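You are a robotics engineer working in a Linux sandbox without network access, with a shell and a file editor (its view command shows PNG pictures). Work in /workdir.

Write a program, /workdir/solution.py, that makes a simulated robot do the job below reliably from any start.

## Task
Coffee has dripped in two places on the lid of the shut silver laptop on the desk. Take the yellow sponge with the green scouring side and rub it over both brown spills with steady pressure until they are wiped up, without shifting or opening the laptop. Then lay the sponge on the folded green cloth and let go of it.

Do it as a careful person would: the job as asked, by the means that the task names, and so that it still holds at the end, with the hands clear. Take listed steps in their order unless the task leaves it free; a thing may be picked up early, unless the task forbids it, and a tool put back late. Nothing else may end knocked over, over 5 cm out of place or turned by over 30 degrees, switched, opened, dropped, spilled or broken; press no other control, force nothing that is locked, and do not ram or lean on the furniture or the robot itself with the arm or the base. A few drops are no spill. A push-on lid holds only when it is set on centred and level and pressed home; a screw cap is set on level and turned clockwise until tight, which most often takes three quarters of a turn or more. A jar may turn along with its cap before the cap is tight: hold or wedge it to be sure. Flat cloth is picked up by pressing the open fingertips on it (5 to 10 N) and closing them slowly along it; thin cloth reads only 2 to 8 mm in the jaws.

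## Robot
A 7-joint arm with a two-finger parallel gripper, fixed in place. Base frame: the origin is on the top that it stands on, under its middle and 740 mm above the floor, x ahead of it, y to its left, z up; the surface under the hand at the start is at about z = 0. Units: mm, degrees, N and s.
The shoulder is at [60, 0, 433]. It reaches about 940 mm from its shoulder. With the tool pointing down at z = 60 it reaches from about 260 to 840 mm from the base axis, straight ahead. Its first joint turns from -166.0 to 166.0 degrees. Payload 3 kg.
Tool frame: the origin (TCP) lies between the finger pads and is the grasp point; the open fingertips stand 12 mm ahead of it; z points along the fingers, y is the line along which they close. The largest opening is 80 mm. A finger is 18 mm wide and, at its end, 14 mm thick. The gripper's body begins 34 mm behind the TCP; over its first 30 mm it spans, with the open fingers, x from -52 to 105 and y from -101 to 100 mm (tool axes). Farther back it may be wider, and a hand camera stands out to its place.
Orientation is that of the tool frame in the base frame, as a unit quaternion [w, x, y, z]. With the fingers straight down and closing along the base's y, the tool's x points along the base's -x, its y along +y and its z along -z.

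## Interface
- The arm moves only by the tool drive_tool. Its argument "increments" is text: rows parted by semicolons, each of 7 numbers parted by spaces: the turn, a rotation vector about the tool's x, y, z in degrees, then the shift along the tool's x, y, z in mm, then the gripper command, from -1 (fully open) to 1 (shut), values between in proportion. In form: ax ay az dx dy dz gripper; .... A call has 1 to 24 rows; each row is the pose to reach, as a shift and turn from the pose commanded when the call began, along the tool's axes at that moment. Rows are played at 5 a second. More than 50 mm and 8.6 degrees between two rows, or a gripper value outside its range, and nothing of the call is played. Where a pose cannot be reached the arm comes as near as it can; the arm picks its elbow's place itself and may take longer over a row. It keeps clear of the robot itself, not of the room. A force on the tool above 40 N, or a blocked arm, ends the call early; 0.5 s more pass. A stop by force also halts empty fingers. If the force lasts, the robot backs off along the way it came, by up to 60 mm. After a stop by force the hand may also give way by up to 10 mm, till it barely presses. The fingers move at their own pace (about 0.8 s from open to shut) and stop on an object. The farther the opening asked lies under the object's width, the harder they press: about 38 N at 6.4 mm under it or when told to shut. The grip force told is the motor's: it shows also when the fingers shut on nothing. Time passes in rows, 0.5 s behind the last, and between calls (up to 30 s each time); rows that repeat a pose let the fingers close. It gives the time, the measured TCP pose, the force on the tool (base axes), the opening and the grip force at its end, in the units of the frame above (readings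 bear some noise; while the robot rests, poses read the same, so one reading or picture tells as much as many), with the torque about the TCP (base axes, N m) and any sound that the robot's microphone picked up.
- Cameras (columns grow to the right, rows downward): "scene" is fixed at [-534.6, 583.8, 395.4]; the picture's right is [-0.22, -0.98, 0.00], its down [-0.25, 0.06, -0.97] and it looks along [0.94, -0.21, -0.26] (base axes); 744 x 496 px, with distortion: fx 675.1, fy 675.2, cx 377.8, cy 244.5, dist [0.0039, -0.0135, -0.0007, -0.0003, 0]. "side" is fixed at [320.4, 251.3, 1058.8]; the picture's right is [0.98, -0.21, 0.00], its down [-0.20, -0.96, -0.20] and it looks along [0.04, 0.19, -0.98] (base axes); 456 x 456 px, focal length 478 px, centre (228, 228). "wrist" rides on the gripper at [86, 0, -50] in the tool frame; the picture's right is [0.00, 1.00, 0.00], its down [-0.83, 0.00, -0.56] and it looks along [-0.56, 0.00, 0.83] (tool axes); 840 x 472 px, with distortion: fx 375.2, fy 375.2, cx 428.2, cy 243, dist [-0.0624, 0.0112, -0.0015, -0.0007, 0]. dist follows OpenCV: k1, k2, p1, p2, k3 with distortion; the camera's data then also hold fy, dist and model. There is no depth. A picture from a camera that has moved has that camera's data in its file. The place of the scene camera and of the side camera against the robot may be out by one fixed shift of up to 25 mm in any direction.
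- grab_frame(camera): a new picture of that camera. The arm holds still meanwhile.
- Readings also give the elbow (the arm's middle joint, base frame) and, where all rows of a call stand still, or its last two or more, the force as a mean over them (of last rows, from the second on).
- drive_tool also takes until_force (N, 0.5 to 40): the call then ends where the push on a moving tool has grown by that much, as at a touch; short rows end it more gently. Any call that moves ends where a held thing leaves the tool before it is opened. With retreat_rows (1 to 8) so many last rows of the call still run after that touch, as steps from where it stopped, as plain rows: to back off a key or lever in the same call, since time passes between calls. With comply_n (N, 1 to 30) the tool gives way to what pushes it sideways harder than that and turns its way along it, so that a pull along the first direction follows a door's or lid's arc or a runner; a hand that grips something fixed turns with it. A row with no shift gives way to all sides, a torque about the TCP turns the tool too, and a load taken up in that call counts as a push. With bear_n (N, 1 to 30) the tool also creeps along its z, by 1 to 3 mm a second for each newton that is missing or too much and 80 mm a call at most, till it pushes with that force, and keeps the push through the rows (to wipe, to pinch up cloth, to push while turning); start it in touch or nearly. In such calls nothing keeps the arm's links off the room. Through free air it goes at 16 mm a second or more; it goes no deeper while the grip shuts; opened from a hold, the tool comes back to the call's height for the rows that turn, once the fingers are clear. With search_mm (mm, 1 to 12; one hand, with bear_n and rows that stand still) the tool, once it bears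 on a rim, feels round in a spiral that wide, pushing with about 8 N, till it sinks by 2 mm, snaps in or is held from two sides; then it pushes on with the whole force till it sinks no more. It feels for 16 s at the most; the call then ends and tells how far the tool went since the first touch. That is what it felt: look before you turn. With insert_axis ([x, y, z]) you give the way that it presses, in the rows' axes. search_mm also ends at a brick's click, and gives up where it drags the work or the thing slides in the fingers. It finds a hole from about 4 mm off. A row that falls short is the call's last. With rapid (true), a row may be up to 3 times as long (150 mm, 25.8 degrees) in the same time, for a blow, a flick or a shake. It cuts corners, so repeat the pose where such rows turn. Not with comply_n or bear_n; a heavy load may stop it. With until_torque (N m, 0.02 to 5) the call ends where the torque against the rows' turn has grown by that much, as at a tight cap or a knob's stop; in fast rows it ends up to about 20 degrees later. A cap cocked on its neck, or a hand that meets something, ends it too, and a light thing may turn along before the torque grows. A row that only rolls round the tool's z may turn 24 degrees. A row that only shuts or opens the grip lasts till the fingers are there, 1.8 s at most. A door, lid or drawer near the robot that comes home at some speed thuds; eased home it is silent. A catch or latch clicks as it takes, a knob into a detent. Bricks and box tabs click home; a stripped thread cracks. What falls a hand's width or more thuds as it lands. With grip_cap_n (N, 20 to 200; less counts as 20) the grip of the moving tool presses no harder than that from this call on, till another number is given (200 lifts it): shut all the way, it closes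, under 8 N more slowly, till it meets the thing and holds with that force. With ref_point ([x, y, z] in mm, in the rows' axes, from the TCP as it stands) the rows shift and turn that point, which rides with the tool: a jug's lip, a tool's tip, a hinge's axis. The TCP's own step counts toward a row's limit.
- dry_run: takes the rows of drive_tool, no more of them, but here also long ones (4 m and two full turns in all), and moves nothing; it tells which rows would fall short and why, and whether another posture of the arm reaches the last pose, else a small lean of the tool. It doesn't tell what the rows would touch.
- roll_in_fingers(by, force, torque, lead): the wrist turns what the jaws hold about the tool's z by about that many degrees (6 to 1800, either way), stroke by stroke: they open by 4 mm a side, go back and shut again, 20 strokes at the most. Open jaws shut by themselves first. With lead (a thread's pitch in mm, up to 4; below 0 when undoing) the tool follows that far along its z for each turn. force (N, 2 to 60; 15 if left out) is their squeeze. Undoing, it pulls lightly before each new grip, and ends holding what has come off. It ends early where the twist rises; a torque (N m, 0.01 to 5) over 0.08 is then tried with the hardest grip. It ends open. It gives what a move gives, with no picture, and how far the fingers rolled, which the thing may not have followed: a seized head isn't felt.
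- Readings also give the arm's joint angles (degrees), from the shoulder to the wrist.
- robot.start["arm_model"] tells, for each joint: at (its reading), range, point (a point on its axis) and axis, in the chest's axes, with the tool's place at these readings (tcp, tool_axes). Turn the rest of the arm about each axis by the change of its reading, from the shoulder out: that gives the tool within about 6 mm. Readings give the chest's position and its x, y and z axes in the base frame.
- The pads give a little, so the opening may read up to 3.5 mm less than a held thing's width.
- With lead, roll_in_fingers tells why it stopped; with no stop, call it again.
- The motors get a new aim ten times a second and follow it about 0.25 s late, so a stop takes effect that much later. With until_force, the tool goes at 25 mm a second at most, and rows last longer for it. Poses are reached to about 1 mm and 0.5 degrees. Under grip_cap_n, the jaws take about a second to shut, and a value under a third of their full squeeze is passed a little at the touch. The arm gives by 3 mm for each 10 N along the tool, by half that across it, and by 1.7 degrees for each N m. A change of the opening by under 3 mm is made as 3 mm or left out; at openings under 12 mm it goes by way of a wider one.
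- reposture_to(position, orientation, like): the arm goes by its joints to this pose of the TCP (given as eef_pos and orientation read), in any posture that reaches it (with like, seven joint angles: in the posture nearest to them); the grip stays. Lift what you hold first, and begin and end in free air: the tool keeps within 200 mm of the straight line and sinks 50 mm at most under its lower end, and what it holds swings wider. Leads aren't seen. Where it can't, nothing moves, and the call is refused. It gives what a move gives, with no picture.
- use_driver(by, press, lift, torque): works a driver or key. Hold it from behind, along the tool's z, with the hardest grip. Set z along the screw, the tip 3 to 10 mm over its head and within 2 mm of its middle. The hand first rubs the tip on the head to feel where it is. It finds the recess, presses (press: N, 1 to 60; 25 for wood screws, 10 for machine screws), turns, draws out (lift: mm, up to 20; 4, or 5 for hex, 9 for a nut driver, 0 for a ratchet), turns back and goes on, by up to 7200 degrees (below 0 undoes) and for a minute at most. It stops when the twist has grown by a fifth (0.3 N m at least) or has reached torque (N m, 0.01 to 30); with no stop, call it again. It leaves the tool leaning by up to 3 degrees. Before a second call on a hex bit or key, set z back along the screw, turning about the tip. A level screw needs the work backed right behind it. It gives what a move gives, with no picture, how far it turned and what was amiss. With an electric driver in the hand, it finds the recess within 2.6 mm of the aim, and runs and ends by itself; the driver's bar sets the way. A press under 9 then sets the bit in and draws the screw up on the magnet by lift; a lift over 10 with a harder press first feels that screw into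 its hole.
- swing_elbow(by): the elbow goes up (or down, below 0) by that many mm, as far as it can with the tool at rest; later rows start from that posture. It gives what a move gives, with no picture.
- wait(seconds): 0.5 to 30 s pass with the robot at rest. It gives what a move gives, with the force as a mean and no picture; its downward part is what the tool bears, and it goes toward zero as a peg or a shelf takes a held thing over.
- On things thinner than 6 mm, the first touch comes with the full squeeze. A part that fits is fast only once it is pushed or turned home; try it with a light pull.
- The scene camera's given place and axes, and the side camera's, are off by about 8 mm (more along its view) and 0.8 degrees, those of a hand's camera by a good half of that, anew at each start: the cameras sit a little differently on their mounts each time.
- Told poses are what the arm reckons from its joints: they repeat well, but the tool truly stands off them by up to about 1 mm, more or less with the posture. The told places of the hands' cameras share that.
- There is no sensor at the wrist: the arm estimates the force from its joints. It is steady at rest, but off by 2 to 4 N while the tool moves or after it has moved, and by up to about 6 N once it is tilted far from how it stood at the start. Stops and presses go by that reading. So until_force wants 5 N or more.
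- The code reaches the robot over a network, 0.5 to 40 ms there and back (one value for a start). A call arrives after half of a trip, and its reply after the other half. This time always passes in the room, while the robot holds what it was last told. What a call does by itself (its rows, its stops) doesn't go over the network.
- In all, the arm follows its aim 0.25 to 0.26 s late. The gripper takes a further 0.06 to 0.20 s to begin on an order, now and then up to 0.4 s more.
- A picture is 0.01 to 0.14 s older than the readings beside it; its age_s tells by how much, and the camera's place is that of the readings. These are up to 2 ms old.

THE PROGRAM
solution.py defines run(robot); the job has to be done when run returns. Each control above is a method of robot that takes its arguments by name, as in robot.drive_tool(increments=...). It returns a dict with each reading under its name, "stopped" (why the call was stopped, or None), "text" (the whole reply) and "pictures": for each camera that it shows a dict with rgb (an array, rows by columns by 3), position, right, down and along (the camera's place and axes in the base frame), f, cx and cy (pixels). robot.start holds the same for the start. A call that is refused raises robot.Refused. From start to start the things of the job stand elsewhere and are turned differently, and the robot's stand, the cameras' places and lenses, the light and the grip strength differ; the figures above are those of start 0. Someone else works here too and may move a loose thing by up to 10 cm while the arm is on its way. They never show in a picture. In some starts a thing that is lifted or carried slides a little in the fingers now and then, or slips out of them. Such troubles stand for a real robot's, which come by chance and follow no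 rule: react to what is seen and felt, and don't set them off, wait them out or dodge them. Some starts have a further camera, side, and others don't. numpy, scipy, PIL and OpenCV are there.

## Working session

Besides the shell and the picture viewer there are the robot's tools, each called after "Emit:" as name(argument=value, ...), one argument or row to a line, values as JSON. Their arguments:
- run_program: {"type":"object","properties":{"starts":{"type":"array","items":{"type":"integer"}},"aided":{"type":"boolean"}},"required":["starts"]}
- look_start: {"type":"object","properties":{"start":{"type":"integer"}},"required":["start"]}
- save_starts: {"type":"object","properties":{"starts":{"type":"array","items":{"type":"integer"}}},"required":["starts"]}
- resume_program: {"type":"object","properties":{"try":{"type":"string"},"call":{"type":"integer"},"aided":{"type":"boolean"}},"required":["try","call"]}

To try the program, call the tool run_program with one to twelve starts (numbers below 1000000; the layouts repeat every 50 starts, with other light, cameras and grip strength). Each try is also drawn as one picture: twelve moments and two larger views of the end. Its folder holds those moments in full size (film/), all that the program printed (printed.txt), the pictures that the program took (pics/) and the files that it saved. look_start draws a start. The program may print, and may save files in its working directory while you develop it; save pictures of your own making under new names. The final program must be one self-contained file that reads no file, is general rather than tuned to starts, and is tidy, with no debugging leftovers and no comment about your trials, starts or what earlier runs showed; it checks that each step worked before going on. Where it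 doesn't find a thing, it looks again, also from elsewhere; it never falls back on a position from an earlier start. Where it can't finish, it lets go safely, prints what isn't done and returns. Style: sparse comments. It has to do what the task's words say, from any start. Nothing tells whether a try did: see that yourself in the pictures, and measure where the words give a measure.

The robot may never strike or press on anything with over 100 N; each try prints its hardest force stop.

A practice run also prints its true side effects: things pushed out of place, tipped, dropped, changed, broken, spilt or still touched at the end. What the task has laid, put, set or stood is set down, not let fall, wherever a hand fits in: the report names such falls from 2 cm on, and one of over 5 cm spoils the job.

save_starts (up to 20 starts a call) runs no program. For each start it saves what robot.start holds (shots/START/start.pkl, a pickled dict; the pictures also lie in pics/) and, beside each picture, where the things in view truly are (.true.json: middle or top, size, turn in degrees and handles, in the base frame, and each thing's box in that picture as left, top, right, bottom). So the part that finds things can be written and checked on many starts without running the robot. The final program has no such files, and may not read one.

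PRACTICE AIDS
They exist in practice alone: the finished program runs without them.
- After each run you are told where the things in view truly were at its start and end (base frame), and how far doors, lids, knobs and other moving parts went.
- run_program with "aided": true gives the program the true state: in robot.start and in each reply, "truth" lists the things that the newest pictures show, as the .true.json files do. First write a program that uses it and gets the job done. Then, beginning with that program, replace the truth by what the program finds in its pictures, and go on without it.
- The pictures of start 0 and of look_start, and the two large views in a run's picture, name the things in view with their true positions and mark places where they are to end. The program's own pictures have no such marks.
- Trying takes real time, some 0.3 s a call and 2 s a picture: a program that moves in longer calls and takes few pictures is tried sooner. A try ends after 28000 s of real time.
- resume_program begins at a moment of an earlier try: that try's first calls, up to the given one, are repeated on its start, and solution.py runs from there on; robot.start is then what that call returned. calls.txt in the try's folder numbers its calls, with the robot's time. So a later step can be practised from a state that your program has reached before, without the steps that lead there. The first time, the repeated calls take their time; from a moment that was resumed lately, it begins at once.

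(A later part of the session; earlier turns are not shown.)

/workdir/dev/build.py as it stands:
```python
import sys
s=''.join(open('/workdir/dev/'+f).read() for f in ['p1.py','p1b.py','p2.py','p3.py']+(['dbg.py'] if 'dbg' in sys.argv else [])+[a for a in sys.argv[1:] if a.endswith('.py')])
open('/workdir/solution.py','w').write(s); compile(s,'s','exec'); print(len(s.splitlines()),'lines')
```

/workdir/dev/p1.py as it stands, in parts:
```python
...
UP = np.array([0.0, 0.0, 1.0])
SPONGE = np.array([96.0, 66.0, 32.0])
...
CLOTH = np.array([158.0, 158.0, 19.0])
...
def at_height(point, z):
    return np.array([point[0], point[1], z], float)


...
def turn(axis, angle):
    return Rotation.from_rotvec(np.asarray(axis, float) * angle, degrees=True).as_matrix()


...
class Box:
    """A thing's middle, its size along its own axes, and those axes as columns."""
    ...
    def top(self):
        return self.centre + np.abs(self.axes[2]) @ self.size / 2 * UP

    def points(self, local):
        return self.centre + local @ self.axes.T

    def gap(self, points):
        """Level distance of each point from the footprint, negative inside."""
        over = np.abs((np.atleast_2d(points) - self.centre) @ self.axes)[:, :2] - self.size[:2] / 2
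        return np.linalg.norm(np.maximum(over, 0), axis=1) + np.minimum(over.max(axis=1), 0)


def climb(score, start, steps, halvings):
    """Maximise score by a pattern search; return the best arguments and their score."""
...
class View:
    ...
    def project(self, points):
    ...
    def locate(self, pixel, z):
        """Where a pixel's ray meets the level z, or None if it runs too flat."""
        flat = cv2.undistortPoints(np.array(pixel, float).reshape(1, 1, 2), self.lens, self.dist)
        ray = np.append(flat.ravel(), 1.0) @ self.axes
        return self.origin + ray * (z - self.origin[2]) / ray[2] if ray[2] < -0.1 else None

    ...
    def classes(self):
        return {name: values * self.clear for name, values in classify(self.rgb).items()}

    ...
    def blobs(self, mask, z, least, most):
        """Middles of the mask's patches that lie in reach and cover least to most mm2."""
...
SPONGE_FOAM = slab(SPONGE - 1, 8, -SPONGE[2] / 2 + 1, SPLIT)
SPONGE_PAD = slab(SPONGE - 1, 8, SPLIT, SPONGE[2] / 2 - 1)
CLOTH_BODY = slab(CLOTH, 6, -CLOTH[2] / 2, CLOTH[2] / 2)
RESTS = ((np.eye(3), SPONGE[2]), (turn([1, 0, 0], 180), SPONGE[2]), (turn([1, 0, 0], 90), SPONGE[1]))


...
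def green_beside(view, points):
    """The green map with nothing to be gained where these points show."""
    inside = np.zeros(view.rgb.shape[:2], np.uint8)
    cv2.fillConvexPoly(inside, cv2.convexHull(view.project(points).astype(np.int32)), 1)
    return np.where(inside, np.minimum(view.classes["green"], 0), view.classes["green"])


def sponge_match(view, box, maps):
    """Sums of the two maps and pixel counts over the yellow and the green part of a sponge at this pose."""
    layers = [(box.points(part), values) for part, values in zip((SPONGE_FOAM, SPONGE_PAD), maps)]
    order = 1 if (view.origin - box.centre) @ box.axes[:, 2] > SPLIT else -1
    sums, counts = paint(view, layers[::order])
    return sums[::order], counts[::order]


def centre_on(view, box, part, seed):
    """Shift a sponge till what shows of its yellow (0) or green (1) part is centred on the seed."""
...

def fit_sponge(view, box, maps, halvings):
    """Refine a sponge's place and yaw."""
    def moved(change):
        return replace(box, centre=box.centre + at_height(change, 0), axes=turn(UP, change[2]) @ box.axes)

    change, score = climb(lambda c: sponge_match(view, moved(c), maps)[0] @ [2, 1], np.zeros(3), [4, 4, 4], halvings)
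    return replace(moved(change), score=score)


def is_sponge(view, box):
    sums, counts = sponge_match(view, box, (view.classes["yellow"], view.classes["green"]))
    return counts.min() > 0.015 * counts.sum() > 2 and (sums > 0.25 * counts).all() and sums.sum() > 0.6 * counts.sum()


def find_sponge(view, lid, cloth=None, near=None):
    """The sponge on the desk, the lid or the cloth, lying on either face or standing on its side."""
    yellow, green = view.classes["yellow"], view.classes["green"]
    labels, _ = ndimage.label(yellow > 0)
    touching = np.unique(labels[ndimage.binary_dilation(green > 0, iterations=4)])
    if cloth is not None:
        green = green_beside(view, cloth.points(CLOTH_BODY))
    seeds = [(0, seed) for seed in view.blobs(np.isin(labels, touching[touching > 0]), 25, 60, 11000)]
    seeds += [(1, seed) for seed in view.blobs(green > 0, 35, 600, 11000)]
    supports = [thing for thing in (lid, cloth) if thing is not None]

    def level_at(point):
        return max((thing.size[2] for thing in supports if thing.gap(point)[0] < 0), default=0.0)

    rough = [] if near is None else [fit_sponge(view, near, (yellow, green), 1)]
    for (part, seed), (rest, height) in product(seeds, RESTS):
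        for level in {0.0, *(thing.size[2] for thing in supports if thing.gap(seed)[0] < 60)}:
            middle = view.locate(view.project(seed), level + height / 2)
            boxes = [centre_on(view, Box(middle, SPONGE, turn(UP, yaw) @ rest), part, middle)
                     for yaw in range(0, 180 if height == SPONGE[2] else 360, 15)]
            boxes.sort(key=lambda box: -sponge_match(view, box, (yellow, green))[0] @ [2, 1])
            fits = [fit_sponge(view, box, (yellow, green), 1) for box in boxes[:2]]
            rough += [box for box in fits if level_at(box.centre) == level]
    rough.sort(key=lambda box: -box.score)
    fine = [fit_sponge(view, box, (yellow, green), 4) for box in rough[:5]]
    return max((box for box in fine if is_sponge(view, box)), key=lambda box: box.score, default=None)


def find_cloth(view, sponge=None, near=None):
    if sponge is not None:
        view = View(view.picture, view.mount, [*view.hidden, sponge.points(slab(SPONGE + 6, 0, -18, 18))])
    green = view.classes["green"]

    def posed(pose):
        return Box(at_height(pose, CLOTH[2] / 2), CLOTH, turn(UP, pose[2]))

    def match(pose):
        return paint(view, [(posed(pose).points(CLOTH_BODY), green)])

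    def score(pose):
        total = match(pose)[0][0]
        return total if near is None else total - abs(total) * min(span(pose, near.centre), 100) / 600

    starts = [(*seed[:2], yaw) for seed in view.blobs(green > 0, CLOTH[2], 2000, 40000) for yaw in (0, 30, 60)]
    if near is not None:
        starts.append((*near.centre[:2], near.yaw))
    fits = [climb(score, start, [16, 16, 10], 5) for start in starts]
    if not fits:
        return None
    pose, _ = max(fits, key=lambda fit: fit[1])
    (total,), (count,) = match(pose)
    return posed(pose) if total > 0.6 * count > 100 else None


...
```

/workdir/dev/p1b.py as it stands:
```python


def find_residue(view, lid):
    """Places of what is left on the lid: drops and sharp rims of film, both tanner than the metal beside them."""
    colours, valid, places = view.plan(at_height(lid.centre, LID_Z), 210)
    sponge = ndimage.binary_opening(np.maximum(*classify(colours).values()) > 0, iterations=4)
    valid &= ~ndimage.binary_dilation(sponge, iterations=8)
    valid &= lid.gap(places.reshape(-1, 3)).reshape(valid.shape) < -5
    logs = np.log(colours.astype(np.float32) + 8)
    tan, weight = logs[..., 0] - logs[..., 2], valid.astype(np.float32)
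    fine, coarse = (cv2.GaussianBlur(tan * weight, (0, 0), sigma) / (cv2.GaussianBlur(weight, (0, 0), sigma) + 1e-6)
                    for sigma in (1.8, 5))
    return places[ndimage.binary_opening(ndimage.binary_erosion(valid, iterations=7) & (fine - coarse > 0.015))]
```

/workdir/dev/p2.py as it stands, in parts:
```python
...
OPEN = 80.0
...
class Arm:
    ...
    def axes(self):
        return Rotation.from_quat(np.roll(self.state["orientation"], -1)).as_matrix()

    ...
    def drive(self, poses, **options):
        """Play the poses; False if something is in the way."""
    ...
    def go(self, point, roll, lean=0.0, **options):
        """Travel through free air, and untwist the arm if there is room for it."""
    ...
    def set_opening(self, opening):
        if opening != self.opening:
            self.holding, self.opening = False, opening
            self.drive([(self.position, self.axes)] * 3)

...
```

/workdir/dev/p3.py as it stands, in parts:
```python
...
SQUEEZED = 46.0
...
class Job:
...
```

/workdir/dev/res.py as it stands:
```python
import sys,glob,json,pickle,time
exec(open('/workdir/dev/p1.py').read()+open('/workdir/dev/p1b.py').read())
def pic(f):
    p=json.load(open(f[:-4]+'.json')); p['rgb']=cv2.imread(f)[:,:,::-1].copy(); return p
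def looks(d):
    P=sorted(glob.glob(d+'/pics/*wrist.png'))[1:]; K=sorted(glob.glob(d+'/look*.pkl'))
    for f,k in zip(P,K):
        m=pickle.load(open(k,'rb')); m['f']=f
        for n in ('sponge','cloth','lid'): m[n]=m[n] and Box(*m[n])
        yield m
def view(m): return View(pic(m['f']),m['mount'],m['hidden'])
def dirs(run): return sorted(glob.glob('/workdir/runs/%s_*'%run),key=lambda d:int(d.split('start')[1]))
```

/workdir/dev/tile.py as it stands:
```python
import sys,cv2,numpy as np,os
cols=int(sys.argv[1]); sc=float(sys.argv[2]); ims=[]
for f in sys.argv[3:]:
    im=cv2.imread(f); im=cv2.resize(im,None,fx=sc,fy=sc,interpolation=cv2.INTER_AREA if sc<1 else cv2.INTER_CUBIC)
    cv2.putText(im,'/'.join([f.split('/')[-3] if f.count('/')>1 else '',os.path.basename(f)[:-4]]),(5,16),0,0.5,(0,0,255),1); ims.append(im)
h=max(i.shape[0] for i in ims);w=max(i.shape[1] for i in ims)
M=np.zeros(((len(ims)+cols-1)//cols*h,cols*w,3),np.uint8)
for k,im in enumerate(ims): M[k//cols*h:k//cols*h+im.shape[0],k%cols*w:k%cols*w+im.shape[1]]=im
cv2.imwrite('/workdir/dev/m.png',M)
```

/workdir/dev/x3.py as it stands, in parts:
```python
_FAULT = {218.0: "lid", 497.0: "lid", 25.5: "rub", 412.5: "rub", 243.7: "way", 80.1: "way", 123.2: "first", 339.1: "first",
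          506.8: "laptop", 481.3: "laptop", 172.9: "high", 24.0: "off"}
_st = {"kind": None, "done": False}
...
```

View /workdir/runs/022_start25/film.png

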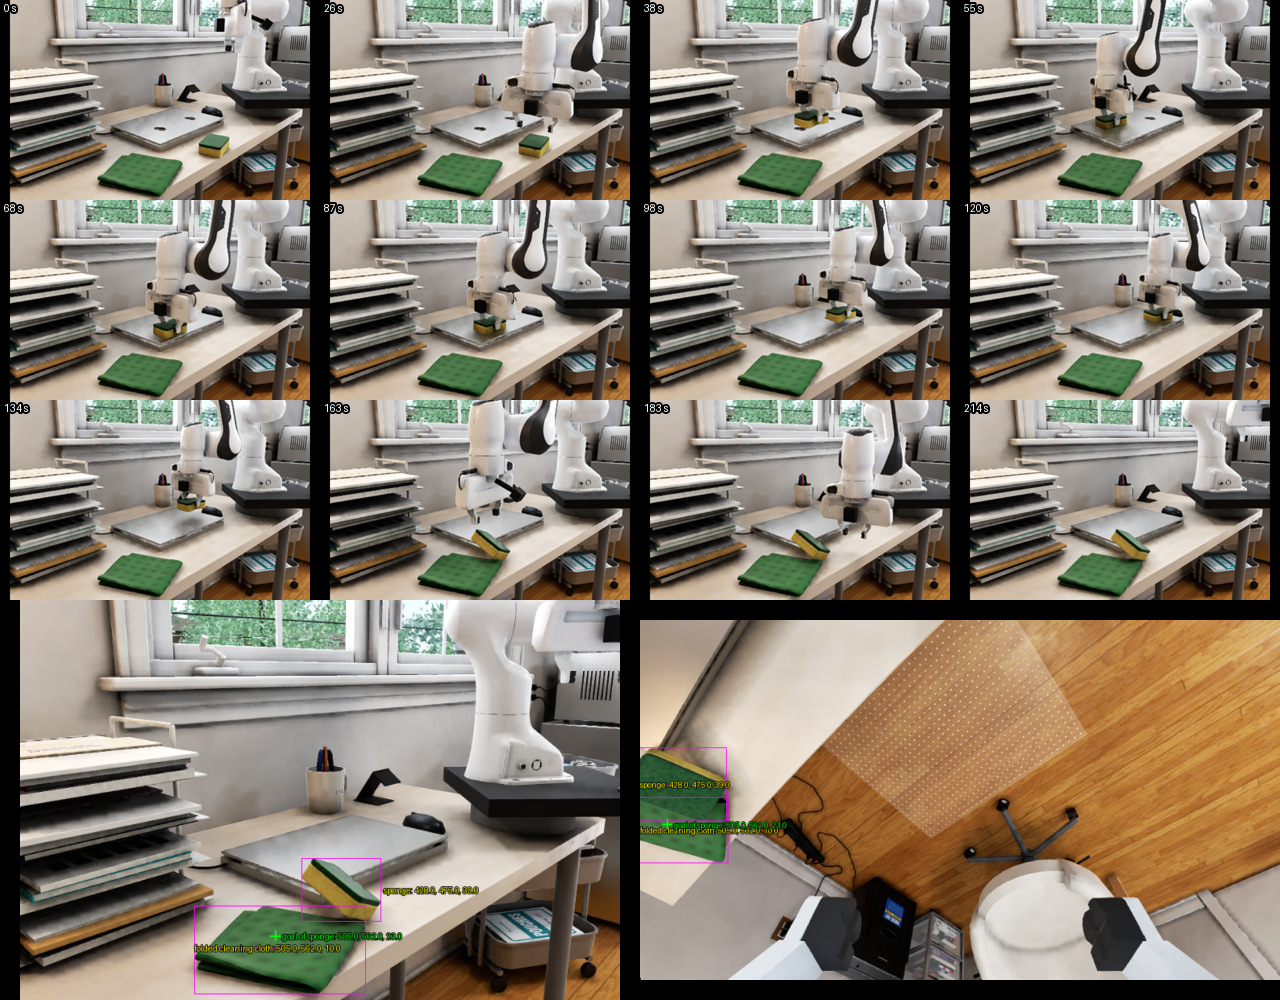

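```bash
cd /workdir/dev && cat lids.py t9.py; ls ../runs/022_start25 ../runs/022_start25/pics | head -80; awk '/FAULT/{f=1} f' ../runs/022_start25/log.txt | grep -v "^  t=" | cut -c1-200
```

```text
exec(open('res.py').read())
ims=[]
for d in dirs(sys.argv[1]):
    L=[m for m in looks(d) if m['who']=='view_of' and m['p'][2]>170]
    if not L: continue
    lid=L[-1]['lid']; acc=np.zeros((241,345,3)); w=np.zeros((241,345))
    X,Y=np.meshgrid(np.arange(-172,173.),np.arange(-120,121.)); P=lid.points(np.stack([X,Y,0*X+14],-1))
    last={}
    for m in L:
        sp=[s[0] for s in m['spills']]; k=int(np.argmin([abs(radius(s)+72-radius(m['p'])) for s in sp])); last.setdefault(k,[]).append(m)
    for m in [m for v in last.values() for m in v[-2:]]:
        v=view(m); px=v.project(P).astype(np.float32)
        c=cv2.remap(v.rgb,px,None,cv2.INTER_LINEAR); ok=cv2.remap(v.clear,px,None,cv2.INTER_NEAREST); wt=cv2.distanceTransform(np.pad(ok,1,mode='edge'),cv2.DIST_L2,3)[1:-1,1:-1].clip(0,30)
        acc+=c*wt[...,None]; w+=wt
    im=(acc/(w[...,None]+1e-6)).astype(np.uint8)[:,:,::-1].copy()
    for s,_ in L[-1]['spills']:
        q=((s-lid.centre)@lid.axes)[:2]+[172,120]; cv2.drawMarker(im,tuple(q.astype(int).tolist()),(255,0,0),0,5)
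    cv2.putText(im,d.split('start')[1],(4,20),0,0.7,(0,0,255),2); ims.append(np.pad(im,((2,2),(2,2),(0,0))))
while len(ims)%4: ims.append(ims[0]*0)
cv2.imwrite('m.png',np.vstack([np.hstack(ims[k:k+4]) for k in range(0,len(ims),4)]))
exec(open('res.py').read())
import re
tt=[]
for run in sys.argv[1:]:
  for d in dirs(run):
    L=list(looks(d)); log=open(d+'/log.txt').read()
    if not L: continue
    mount=L[-1]['mount']; lid=L[-1]['lid']
    if lid is None: continue
    ref=next((m['sponge'] for m in L if m['who']=='grasp'),None); out=[]; n=0
    for m in L:
        if m['who'] not in ('overviews','pick_up','grasp','rests_on_cloth','lay_down') or m['holding']: continue
        n+=1
        if n>7: break
        v=View(pic(m['f']),mount,m['hidden']); t=time.time()
        c=find_cloth(v,near=m['cloth']) or m['cloth']
        s=find_sponge(v,lid,c,None); tt.append(time.time()-t)
        if s is None: out.append(m['who'][:4]+' None')
        elif m['who'] in ('rests_on_cloth','lay_down') or ref is None: out.append('%s (%.0f %.0f %.0f y%.0f)'%(m['who'][:4],*s.centre,s.yaw%180))
        else: out.append('%s %.0f/%.0f'%(m['who'][:4],np.linalg.norm(s.centre-ref.centre),wrap(s.yaw-ref.yaw,180)))
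    print(d[-11:],'; '.join(out))
print(np.mean(tt),max(tt))
../runs/022_start25:
calls.txt
film
film.png
log.txt
look01.pkl
look02.pkl
look03.pkl
look04.pkl
look05.pkl
look06.pkl
look07.pkl
look08.pkl
look09.pkl
look10.pkl
look11.pkl
look12.pkl
look13.pkl
look14.pkl
look15.pkl
look16.pkl
look17.pkl
look18.pkl
look19.pkl
look20.pkl
look21.pkl
look22.pkl
pics
printed.txt
solution.py

../runs/022_start25/pics:
000_scene.json
000_scene.png
000_side.json
000_side.png
000_wrist.json
000_wrist.png
002_wrist.json
002_wrist.png
004_wrist.json
004_wrist.png
007_wrist.json
007_wrist.png
009_wrist.json
009_wrist.png
014_wrist.json
014_wrist.png
021_wrist.json
021_wrist.png
027_wrist.json
027_wrist.png
029_wrist.json
029_wrist.png
073_wrist.json
073_wrist.png
076_wrist.json
076_wrist.png
078_wrist.json
078_wrist.png
119_wrist.json
119_wrist.png
121_wrist.json
121_wrist.png
129_wrist.json
129_wrist.png
131_wrist.json
131_wrist.png
142_wrist.json
142_wrist.png
144_wrist.json
144_wrist.png
149_wrist.json
149_wrist.png
152_wrist.json
152_wrist.png
155_wrist.json
155_wrist.png
157_wrist.json
157_wrist.png
FAULT way
LOOK 14 _look3 sponge None cloth [508.1 565.6   9.5] yaw -23.1 up 1.00
<< lay_down RAISED Slipped 
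>> put_back
>> in_hand
LOOK 15 _look3 sponge None cloth [499.7 557.4   9.5] yaw -19.4 up 1.00
<< in_hand True sponge None cloth [499.7 557.4   9.5] yaw -19.4 up 1.00
>> let_go
>> sponge_row
LOOK 16 _look3 sponge None cloth [499.7 557.4   9.5] yaw -19.4 up 1.00
<< sponge_row nan sponge None cloth [499.7 557.4   9.5] yaw -19.4 up 1.00
>> sponge_row
LOOK 17 _look3 sponge None cloth [499.7 557.4   9.5] yaw -19.4 up 1.00
<< sponge_row nan sponge None cloth [499.7 557.4   9.5] yaw -19.4 up 1.00
<< let_go  sponge None cloth [499.7 557.4   9.5] yaw -19.4 up 1.00
<< put_back  sponge None cloth [499.7 557.4   9.5] yaw -19.4 up 1.00
LOOK 18 _look3 sponge None cloth [499.7 557.4   9.5] yaw -19.4 up 1.00
>> spot_sponge
<< spot_sponge  sponge None cloth [496.5 553.1   9.5] yaw -16.9 up 1.00
LOOK 19 _look3 sponge None cloth [496.5 553.1   9.5] yaw -16.9 up 1.00
>> spot_sponge
<< spot_sponge  sponge None cloth [489.4 534.7   9.5] yaw -17.5 up 1.00
LOOK 20 _look3 sponge None cloth [489.4 534.7   9.5] yaw -17.5 up 1.00
>> spot_sponge
<< spot_sponge  sponge None cloth [491.4 558.5   9.5] yaw -10.0 up 1.00
LOOK 21 _look3 sponge None cloth [491.4 558.5   9.5] yaw -10.0 up 1.00
>> spot_sponge
<< spot_sponge  sponge None cloth [497.7 555.8   9.5] yaw -17.5 up 1.00
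LOOK 22 _look3 sponge None cloth [497.7 555.8   9.5] yaw -17.5 up 1.00
>> spot_sponge
<< spot_sponge  sponge None cloth [498.7 540.8   9.5] yaw -20.0 up 1.00
>> put_back
<< put_back  sponge None cloth [498.7 540.8   9.5] yaw -20.0 up 1.00
```

```bash
cd /workdir/dev && cat res.py && sed -i "s/m\['who'\]=='view_of' and m\['p'\]\[2\]>170/m['holding'] and 210<m['p'][2]<230/" lids.py && python3 lids.py 022 && python3 tile.py 3 0.6 ../runs/022_start25/pics/{149,152,155,157}_wrist.png >/dev/null; cp m.png m2.png; python3 lids.py 022
```

```text
import sys,glob,json,pickle,time
exec(open('/workdir/dev/p1.py').read()+open('/workdir/dev/p1b.py').read())
def pic(f):
    p=json.load(open(f[:-4]+'.json')); p['rgb']=cv2.imread(f)[:,:,::-1].copy(); return p
def looks(d):
    P=sorted(glob.glob(d+'/pics/*wrist.png'))[1:]; K=sorted(glob.glob(d+'/look*.pkl'))
    for f,k in zip(P,K):
        m=pickle.load(open(k,'rb')); m['f']=f
        for n in ('sponge','cloth','lid'): m[n]=m[n] and Box(*m[n])
        yield m
def view(m): return View(pic(m['f']),m['mount'],m['hidden'])
def dirs(run): return sorted(glob.glob('/workdir/runs/%s_*'%run),key=lambda d:int(d.split('start')[1]))
```

View /workdir/dev/m.png

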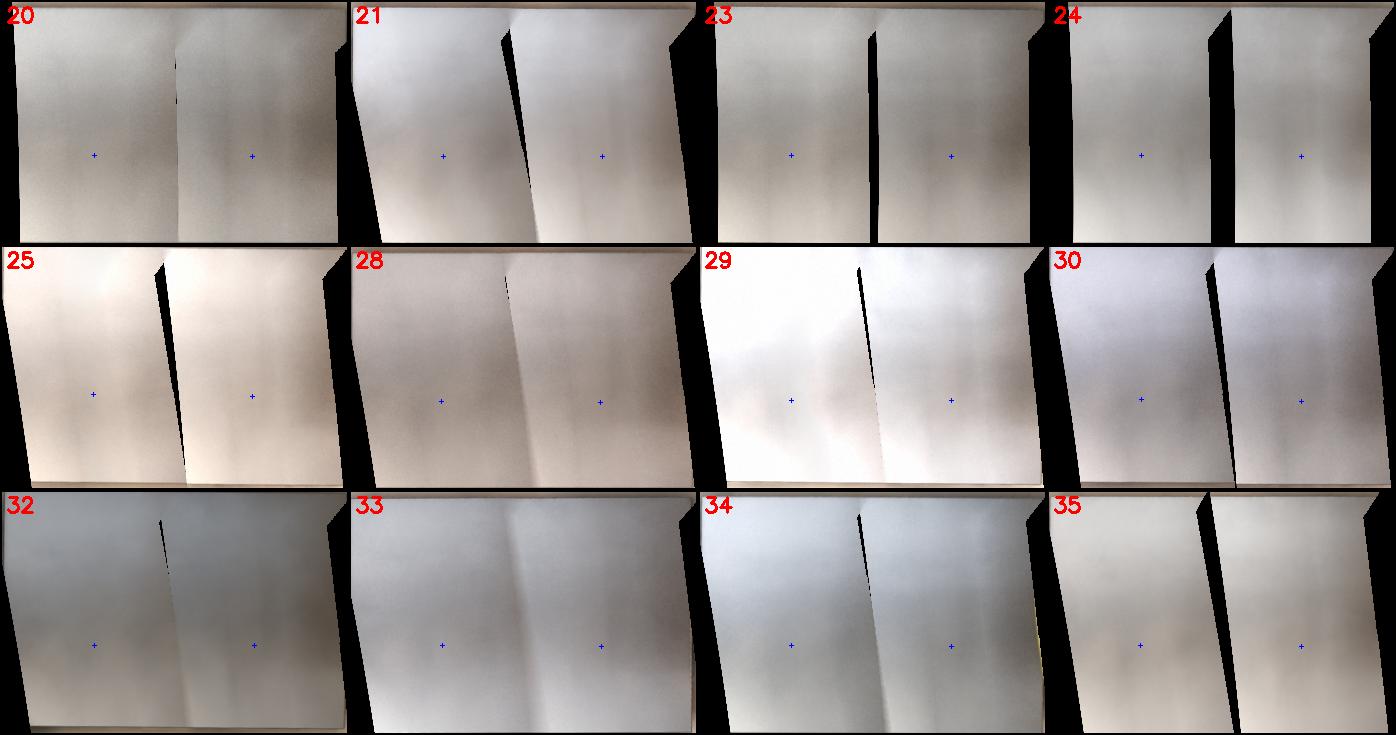

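View /workdir/dev/m2.png

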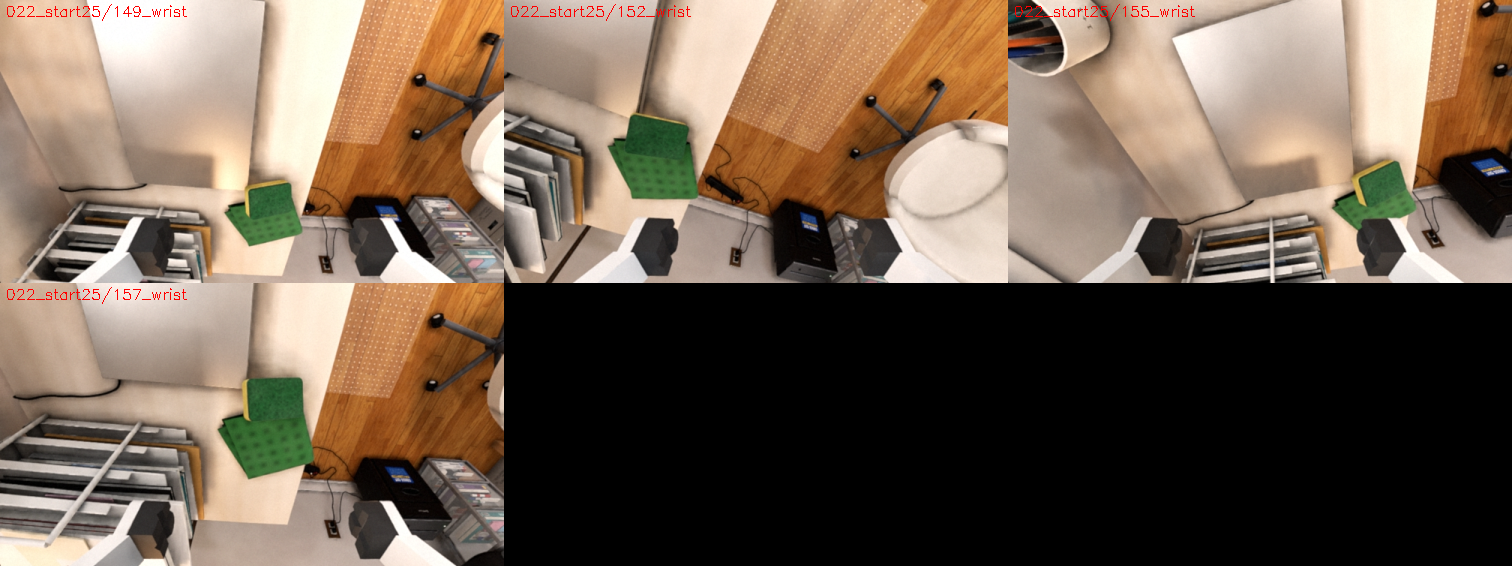

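```bash
cd /workdir/dev && cp p1.py p1_old.py && python3 - <<'E'
s=open('p1.py').read()
s=s.replace('''RESTS = ((np.eye(3), SPONGE[2]), (turn([1, 0, 0], 180), SPONGE[2]), (turn([1, 0, 0], 90), SPONGE[1]))
''','''FLAT = [turn([1, 0, 0], angle) for angle in (0, 180, 90)]
LEANING = [turn(axis, angle) @ rest for rest in FLAT[:2]
           for axis, angle in (([0, 1, 0], 15), ([0, 1, 0], 32), ([1, 0, 0], 20))]
''')
old=s[s.index('def find_sponge'):s.index('def find_cloth')]
new='''def find_sponge(view, lid, cloth=None, near=None):
    """The sponge on the desk, the lid or the cloth: on either face, on its side or leaning on an edge."""
    yellow, green = view.classes["yellow"], view.classes["green"]
    labels, _ = ndimage.label(yellow > 0)
    touching = np.unique(labels[ndimage.binary_dilation(green > 0, iterations=4)])
    if cloth is not None:
        green = green_beside(view, cloth.points(CLOTH_BODY))
    seeds = [(0, seed) for seed in view.blobs(np.isin(labels, touching[touching > 0]), 25, 60, 11000)]
    seeds += [(1, seed) for seed in view.blobs(green > 0, 35, 600, 11000)]

    def search(rests, supports):
        def level_at(point):
            return max((thing.size[2] for thing in supports if thing.gap(point)[0] < 0), default=0.0)

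        rough = [] if near is None else [fit_sponge(view, near, (yellow, green), 1)]
        for (part, seed), rest in product(seeds, rests):
            for level in {0.0, *(thing.size[2] for thing in supports if thing.gap(seed)[0] < 60)}:
                middle = view.locate(view.project(seed), level + np.abs(rest[2]) @ SPONGE / 2)
                boxes = [centre_on(view, Box(middle, SPONGE, turn(UP, yaw) @ rest), part, middle)
                         for yaw in range(0, 180 if abs(rest[2, 2]) > 0.99 else 360, 15)]
                boxes.sort(key=lambda box: -sponge_match(view, box, (yellow, green))[0] @ [2, 1])
                fits = [fit_sponge(view, box, (yellow, green), 1) for box in boxes[:2]]
                rough += [box for box in fits if level_at(box.centre) == level]
        rough.sort(key=lambda box: -box.score)
        fine = [fit_sponge(view, box, (yellow, green), 4) for box in rough[:5]]
        return max((box for box in fine if is_sponge(view, box)), key=lambda box: box.score, default=None)

    return search(FLAT, [thing for thing in (lid, cloth) if thing is not None]) or search(LEANING, [])


'''
s=s.replace(old,new)
s=s.replace('''        return self.centre + np.abs(self.axes[2]) @ self.size / 2 * UP
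''','''        """Where the upright line through the middle comes out."""
        return self.centre + UP / 2 / np.max(np.abs(self.axes[2]) / self.size)
''')
open('p1.py','w').write(s)
E
cat > t11.py <<'E'
exec(open('res.py').read())
d='/workdir/runs/022_start25'
L=list(looks(d))[-5:]; ims=[]; near=None; c=L[0]['cloth']
for m in L:
    v=view(m); t=time.time(); c=find_cloth(v,near=c) or c
    s=find_sponge(v,m['lid'],c,None)
    if s: c=find_cloth(v,s,c) or c
    print(time.time()-t, s and (s.centre.round(), round(s.yaw), s.axes[2].round(2), s.score, s.top.round()), c.centre.round())
    im=v.rgb[:,:,::-1].copy()
    if s:
        for part,col in ((SPONGE_FOAM,(255,0,0)),(SPONGE_PAD,(0,0,255))):
            cv2.polylines(im,[cv2.convexHull(v.project(s.points(part)).astype(np.int32))],True,col,1)
    x,y=v.project(np.array([428,475,39.])).astype(int); x=np.clip(x,110,730); y=np.clip(y,110,360)
    ims.append(cv2.resize(im[y-110:y+110,x-110:x+110],None,fx=1.3,fy=1.3))
cv2.imwrite('m.png',np.hstack(ims))
E
python3 t11.py
```

```text
1.4154200553894043 (array([453., 481.,  26.]), -131, array([0.  , 0.34, 0.94]), np.float64(1051.442514573224), array([453., 481.,  43.])) [498. 554.  10.]
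1.5012469291687012 None [489. 535.  10.]
0.777388334274292 (array([451., 483.,  26.]), -131, array([0.  , 0.34, 0.94]), np.float64(999.2888705821242), array([451., 483.,  43.])) [499. 569.  10.]
1.4720194339752197 None [499. 557.  10.]
2.0829358100891113 None [499. 543.  10.]
```

View /workdir/dev/m.png

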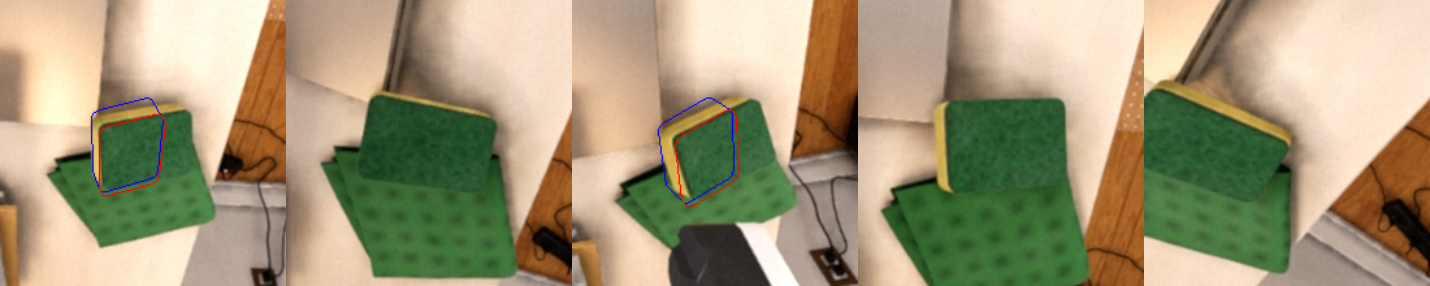

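```bash
cd /workdir/dev && cat > t12.py <<'E'
exec(open('res.py').read())
d='/workdir/runs/022_start25'
L=list(looks(d))[-5:]; ims=[]; c=Box(np.array([505,562,9.5]),CLOTH,turn(UP,69))
for m in L:
    v=view(m); y=v.classes['yellow']; g=green_beside(v,c.points(CLOTH_BODY))
    def box(p): return Box(np.array(p[:3]),SPONGE,turn(UP,p[3])@turn([0,1,0],p[4])@turn([1,0,0],p[5]))
    p,sc=climb(lambda p: sponge_match(v,box(p),(y,g))[0]@[2,1],[428,475,39,135,32,0],[4,4,0,4,4,4],4)
    s=box(p); print(p.round(),round(sc),[x.round() for x in sponge_match(v,s,(y,v.classes['green']))],is_sponge(v,s))
    labels, _ = ndimage.label(y > 0); touching = np.unique(labels[ndimage.binary_dilation(v.classes['green'] > 0, iterations=4)])
    print('  seeds',[q.round() for q in v.blobs(np.isin(labels, touching[touching > 0]), 25, 60, 11000)],[q.round() for q in v.blobs(g>0,35,600,11000)])
    im=v.rgb[:,:,::-1].copy(); im[y>0]=(255,0,255)
    for part,col in ((SPONGE_FOAM,(255,0,0)),(SPONGE_PAD,(0,0,255))):
            cv2.polylines(im,[cv2.convexHull(v.project(s.points(part)).astype(np.int32))],True,col,1)
    x,y=v.project(np.array([428,475,39.])).astype(int); x=np.clip(x,110,730); y=np.clip(y,110,360)
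    ims.append(cv2.resize(im[y-110:y+110,x-110:x+110],None,fx=1.3,fy=1.3))
cv2.imwrite('m.png',np.hstack(ims))
E
python3 t12.py
```

```text
[428. 474.  39. 133.  20. -19.] 2274 [array([ 651., 3430.]), array([ 907., 3572.])] True
  seeds [array([440., 457.,  25.])] [array([415., 463.,  35.])]
[428. 475.  39. 136.  15. -21.] 3702 [array([ 317., 6220.]), array([ 443., 6366.])] True
  seeds [array([416., 449.,  25.])] [array([426., 462.,  35.])]
[429. 475.  39. 134.  20. -19.] 2447 [array([ 761., 2603.]), array([ 965., 2730.])] True
  seeds [array([430., 453.,  25.])] [array([408., 472.,  35.])]
[428. 475.  39. 132.  22. -26.] 4976 [array([ 537., 6318.]), array([ 592., 6410.])] True
  seeds [array([471., 454.,  25.])] [array([421., 471.,  35.])]
[423. 470.  39. 140.  14.  -9.] 2833 [array([ 495., 5657.]), array([1631., 5716.])] True
  seeds [array([416., 450.,  25.])] [array([421., 457.,  35.])]
```

View /workdir/dev/m.png

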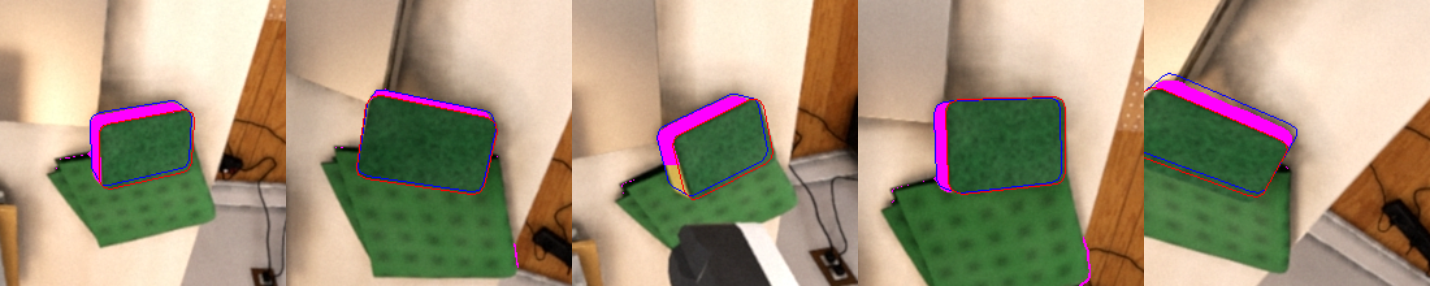

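```bash
cd /workdir/dev && python3 - <<'E'
s=open('p1.py').read()
s=s.replace('''LEANING = [turn(axis, angle) @ rest for rest in FLAT[:2]
           for axis, angle in (([0, 1, 0], 15), ([0, 1, 0], 32), ([1, 0, 0], 20))]
''','''LEANING = [turn([roll, 20, 0], 1.0) @ rest for rest in FLAT[:2] for roll in (-15, 15)]
''')
old=s[s.index('def fit_sponge'):s.index('def is_sponge')]
new='''def fit_sponge(view, box, maps, halvings, tilt):
    """Refine a sponge's place and yaw, and its tilt in steps of this size; its lowest point keeps its level."""
    def moved(change):
        axes = turn(UP, change[2]) @ box.axes @ turn(at_height(change[3:], 0), 1.0)
        ray = box.centre + at_height(change, 0) - view.origin
        lift = (np.abs(axes[2]) - np.abs(box.axes[2])) @ SPONGE / 2
        return Box(view.origin + ray * (1 + lift / ray[2]), SPONGE, axes)

    change, score = climb(lambda c: sponge_match(view, moved(c), maps)[0] @ [2, 1],
                          np.zeros(5), [4, 4, 4, tilt, tilt], halvings)
    return replace(moved(change), score=score)


'''
s=s.replace(old,new)
s=s.replace("def search(rests, supports):","def search(rests, supports, tilt):")
s=s.replace("(yellow, green), 1)","(yellow, green), 1, tilt)").replace("(yellow, green), 4)","(yellow, green), 4, tilt)")
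s=s.replace("return search(FLAT, [thing for thing in (lid, cloth) if thing is not None]) or search(LEANING, [])","return search(FLAT, list(filter(None, (lid, cloth))), 0) or search(LEANING, [], 6)")
open('p1.py','w').write(s)
E
python3 t11.py; python3 t9.py 021 | cut -c1-260
```

```text
1.4199309349060059 (array([426., 472.,  45.]), 130, array([-0.4 , -0.39,  0.83]), np.float64(1915.2802209220827), array([426., 472.,  64.])) [498. 555.  10.]
1.519343614578247 (array([430., 476.,  37.]), 138, array([-0.22, -0.35,  0.91]), np.float64(1335.5957860425115), array([430., 476.,  54.])) [498. 559.  10.]
1.3800358772277832 (array([429., 471.,  43.]), 130, array([-0.37, -0.35,  0.86]), np.float64(2083.910668337485), array([429., 471.,  62.])) [500. 566.  10.]
1.895003080368042 (array([427., 473.,  46.]), -48, array([0.42, 0.4 , 0.81]), np.float64(4184.571782536805), array([427., 473.,  66.])) [499. 557.  10.]
2.1441822052001953 (array([429., 474.,  40.]), 138, array([-0.28, -0.37,  0.89]), np.float64(2404.100915390067), array([429., 474.,  58.])) [503. 551.  10.]
021_start51 over 2/-0; pick 0/0; gras 0/0; rest (605 638 35 y140); rest (606 638 35 y140)
021_start52 over 2/0; pick 0/0; gras 1/0; rest (505 550 35 y140); rest (505 549 35 y140)
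021_start53 over 3/0; pick 0/0; gras 0/0; rest (574 685 35 y144); rest (574 685 35 y144)
021_start62 over 2/0; pick 0/0; gras 1/0; rest (460 576 35 y145); rest (460 576 35 y146)
021_start64 over 3/-0; pick 0/0; gras 1/-0; rest (558 650 35 y143); rest (558 650 35 y143)
021_start68 over 3/0; pick 0/0; gras 0/0; rest (480 617 35 y146); rest (480 617 35 y146)
021_start72 over 0/0; pick 0/0; gras 0/0; rest (531 587 35 y140); rest (532 588 35 y141)
021_start77 over 4/0; pick 0/0; gras 0/-0; rest (516 639 35 y144); rest (516 639 35 y144)
021_start81 over 1/0; pick 0/0; gras 0/0; rest (594 605 35 y138); rest (593 605 35 y138)
021_start87 over 2/1; pick 0/0; gras 0/1; rest (480 573 35 y143); rest (480 573 35 y142)
021_start89 over 3/0; pick 0/0; gras 0/0; rest (532 590 35 y140); rest (532 591 35 y140)
21_start117 over 2/1; pick 0/0; gras 0/0; rest (590 646 35 y136); rest (590 646 35 y136)
0.8058132926623026 2.217606782913208
```

View /workdir/dev/m.png

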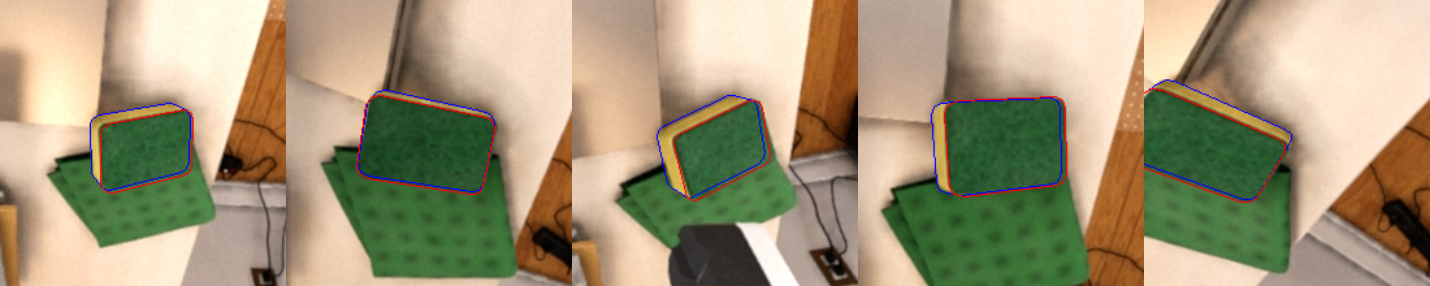

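```bash
cd /workdir/dev && cat > x4.py <<'E'
_FAULT.update({185.4: "t0", 48.5: "t1", 484.9: "t2", 229.6: "t3", 176.9: "t4", 2.4: "t5"})
_TILT = {"t0": (50, 0, 0), "t1": (-60, 0, 0), "t2": (70, 0, 0), "t3": (0, 25, 0), "t4": (-75, 0, 0), "t5": (40, 0, 30)}
_res = Job.residue
def _res2(self, spill):
    if _st["kind"] in _TILT and not _st["done"]:
        arm = self.arm
        p = at_height(self.lid.centre, 175); arm.go(p, 0); R = arm.axes; t = np.array(_TILT[_st["kind"]], float)
        arm.drive([(p, R @ turn(t, k / 12)) for k in range(1, 13)])
        _st["done"] = True; L("FAULT", _st["kind"])
        self.robot.drive_tool(increments=";".join(["0 0 0 0 0 0 -1"] * 4))
        arm.holding, arm.opening = False, OPEN
        arm.drive([(p + 30 * UP - 60 * arm.axes[:, 2] * min(k, 2) / 2, R @ turn(t, 1 - k / 12)) for k in range(1, 13)])
        arm.set_opening(SQUEEZED); arm.holding = True
    return _res(self, spill)
Job.residue = _res2
E
python3 build.py dbg x3.py x4.py
```

```text
1051 lines
```

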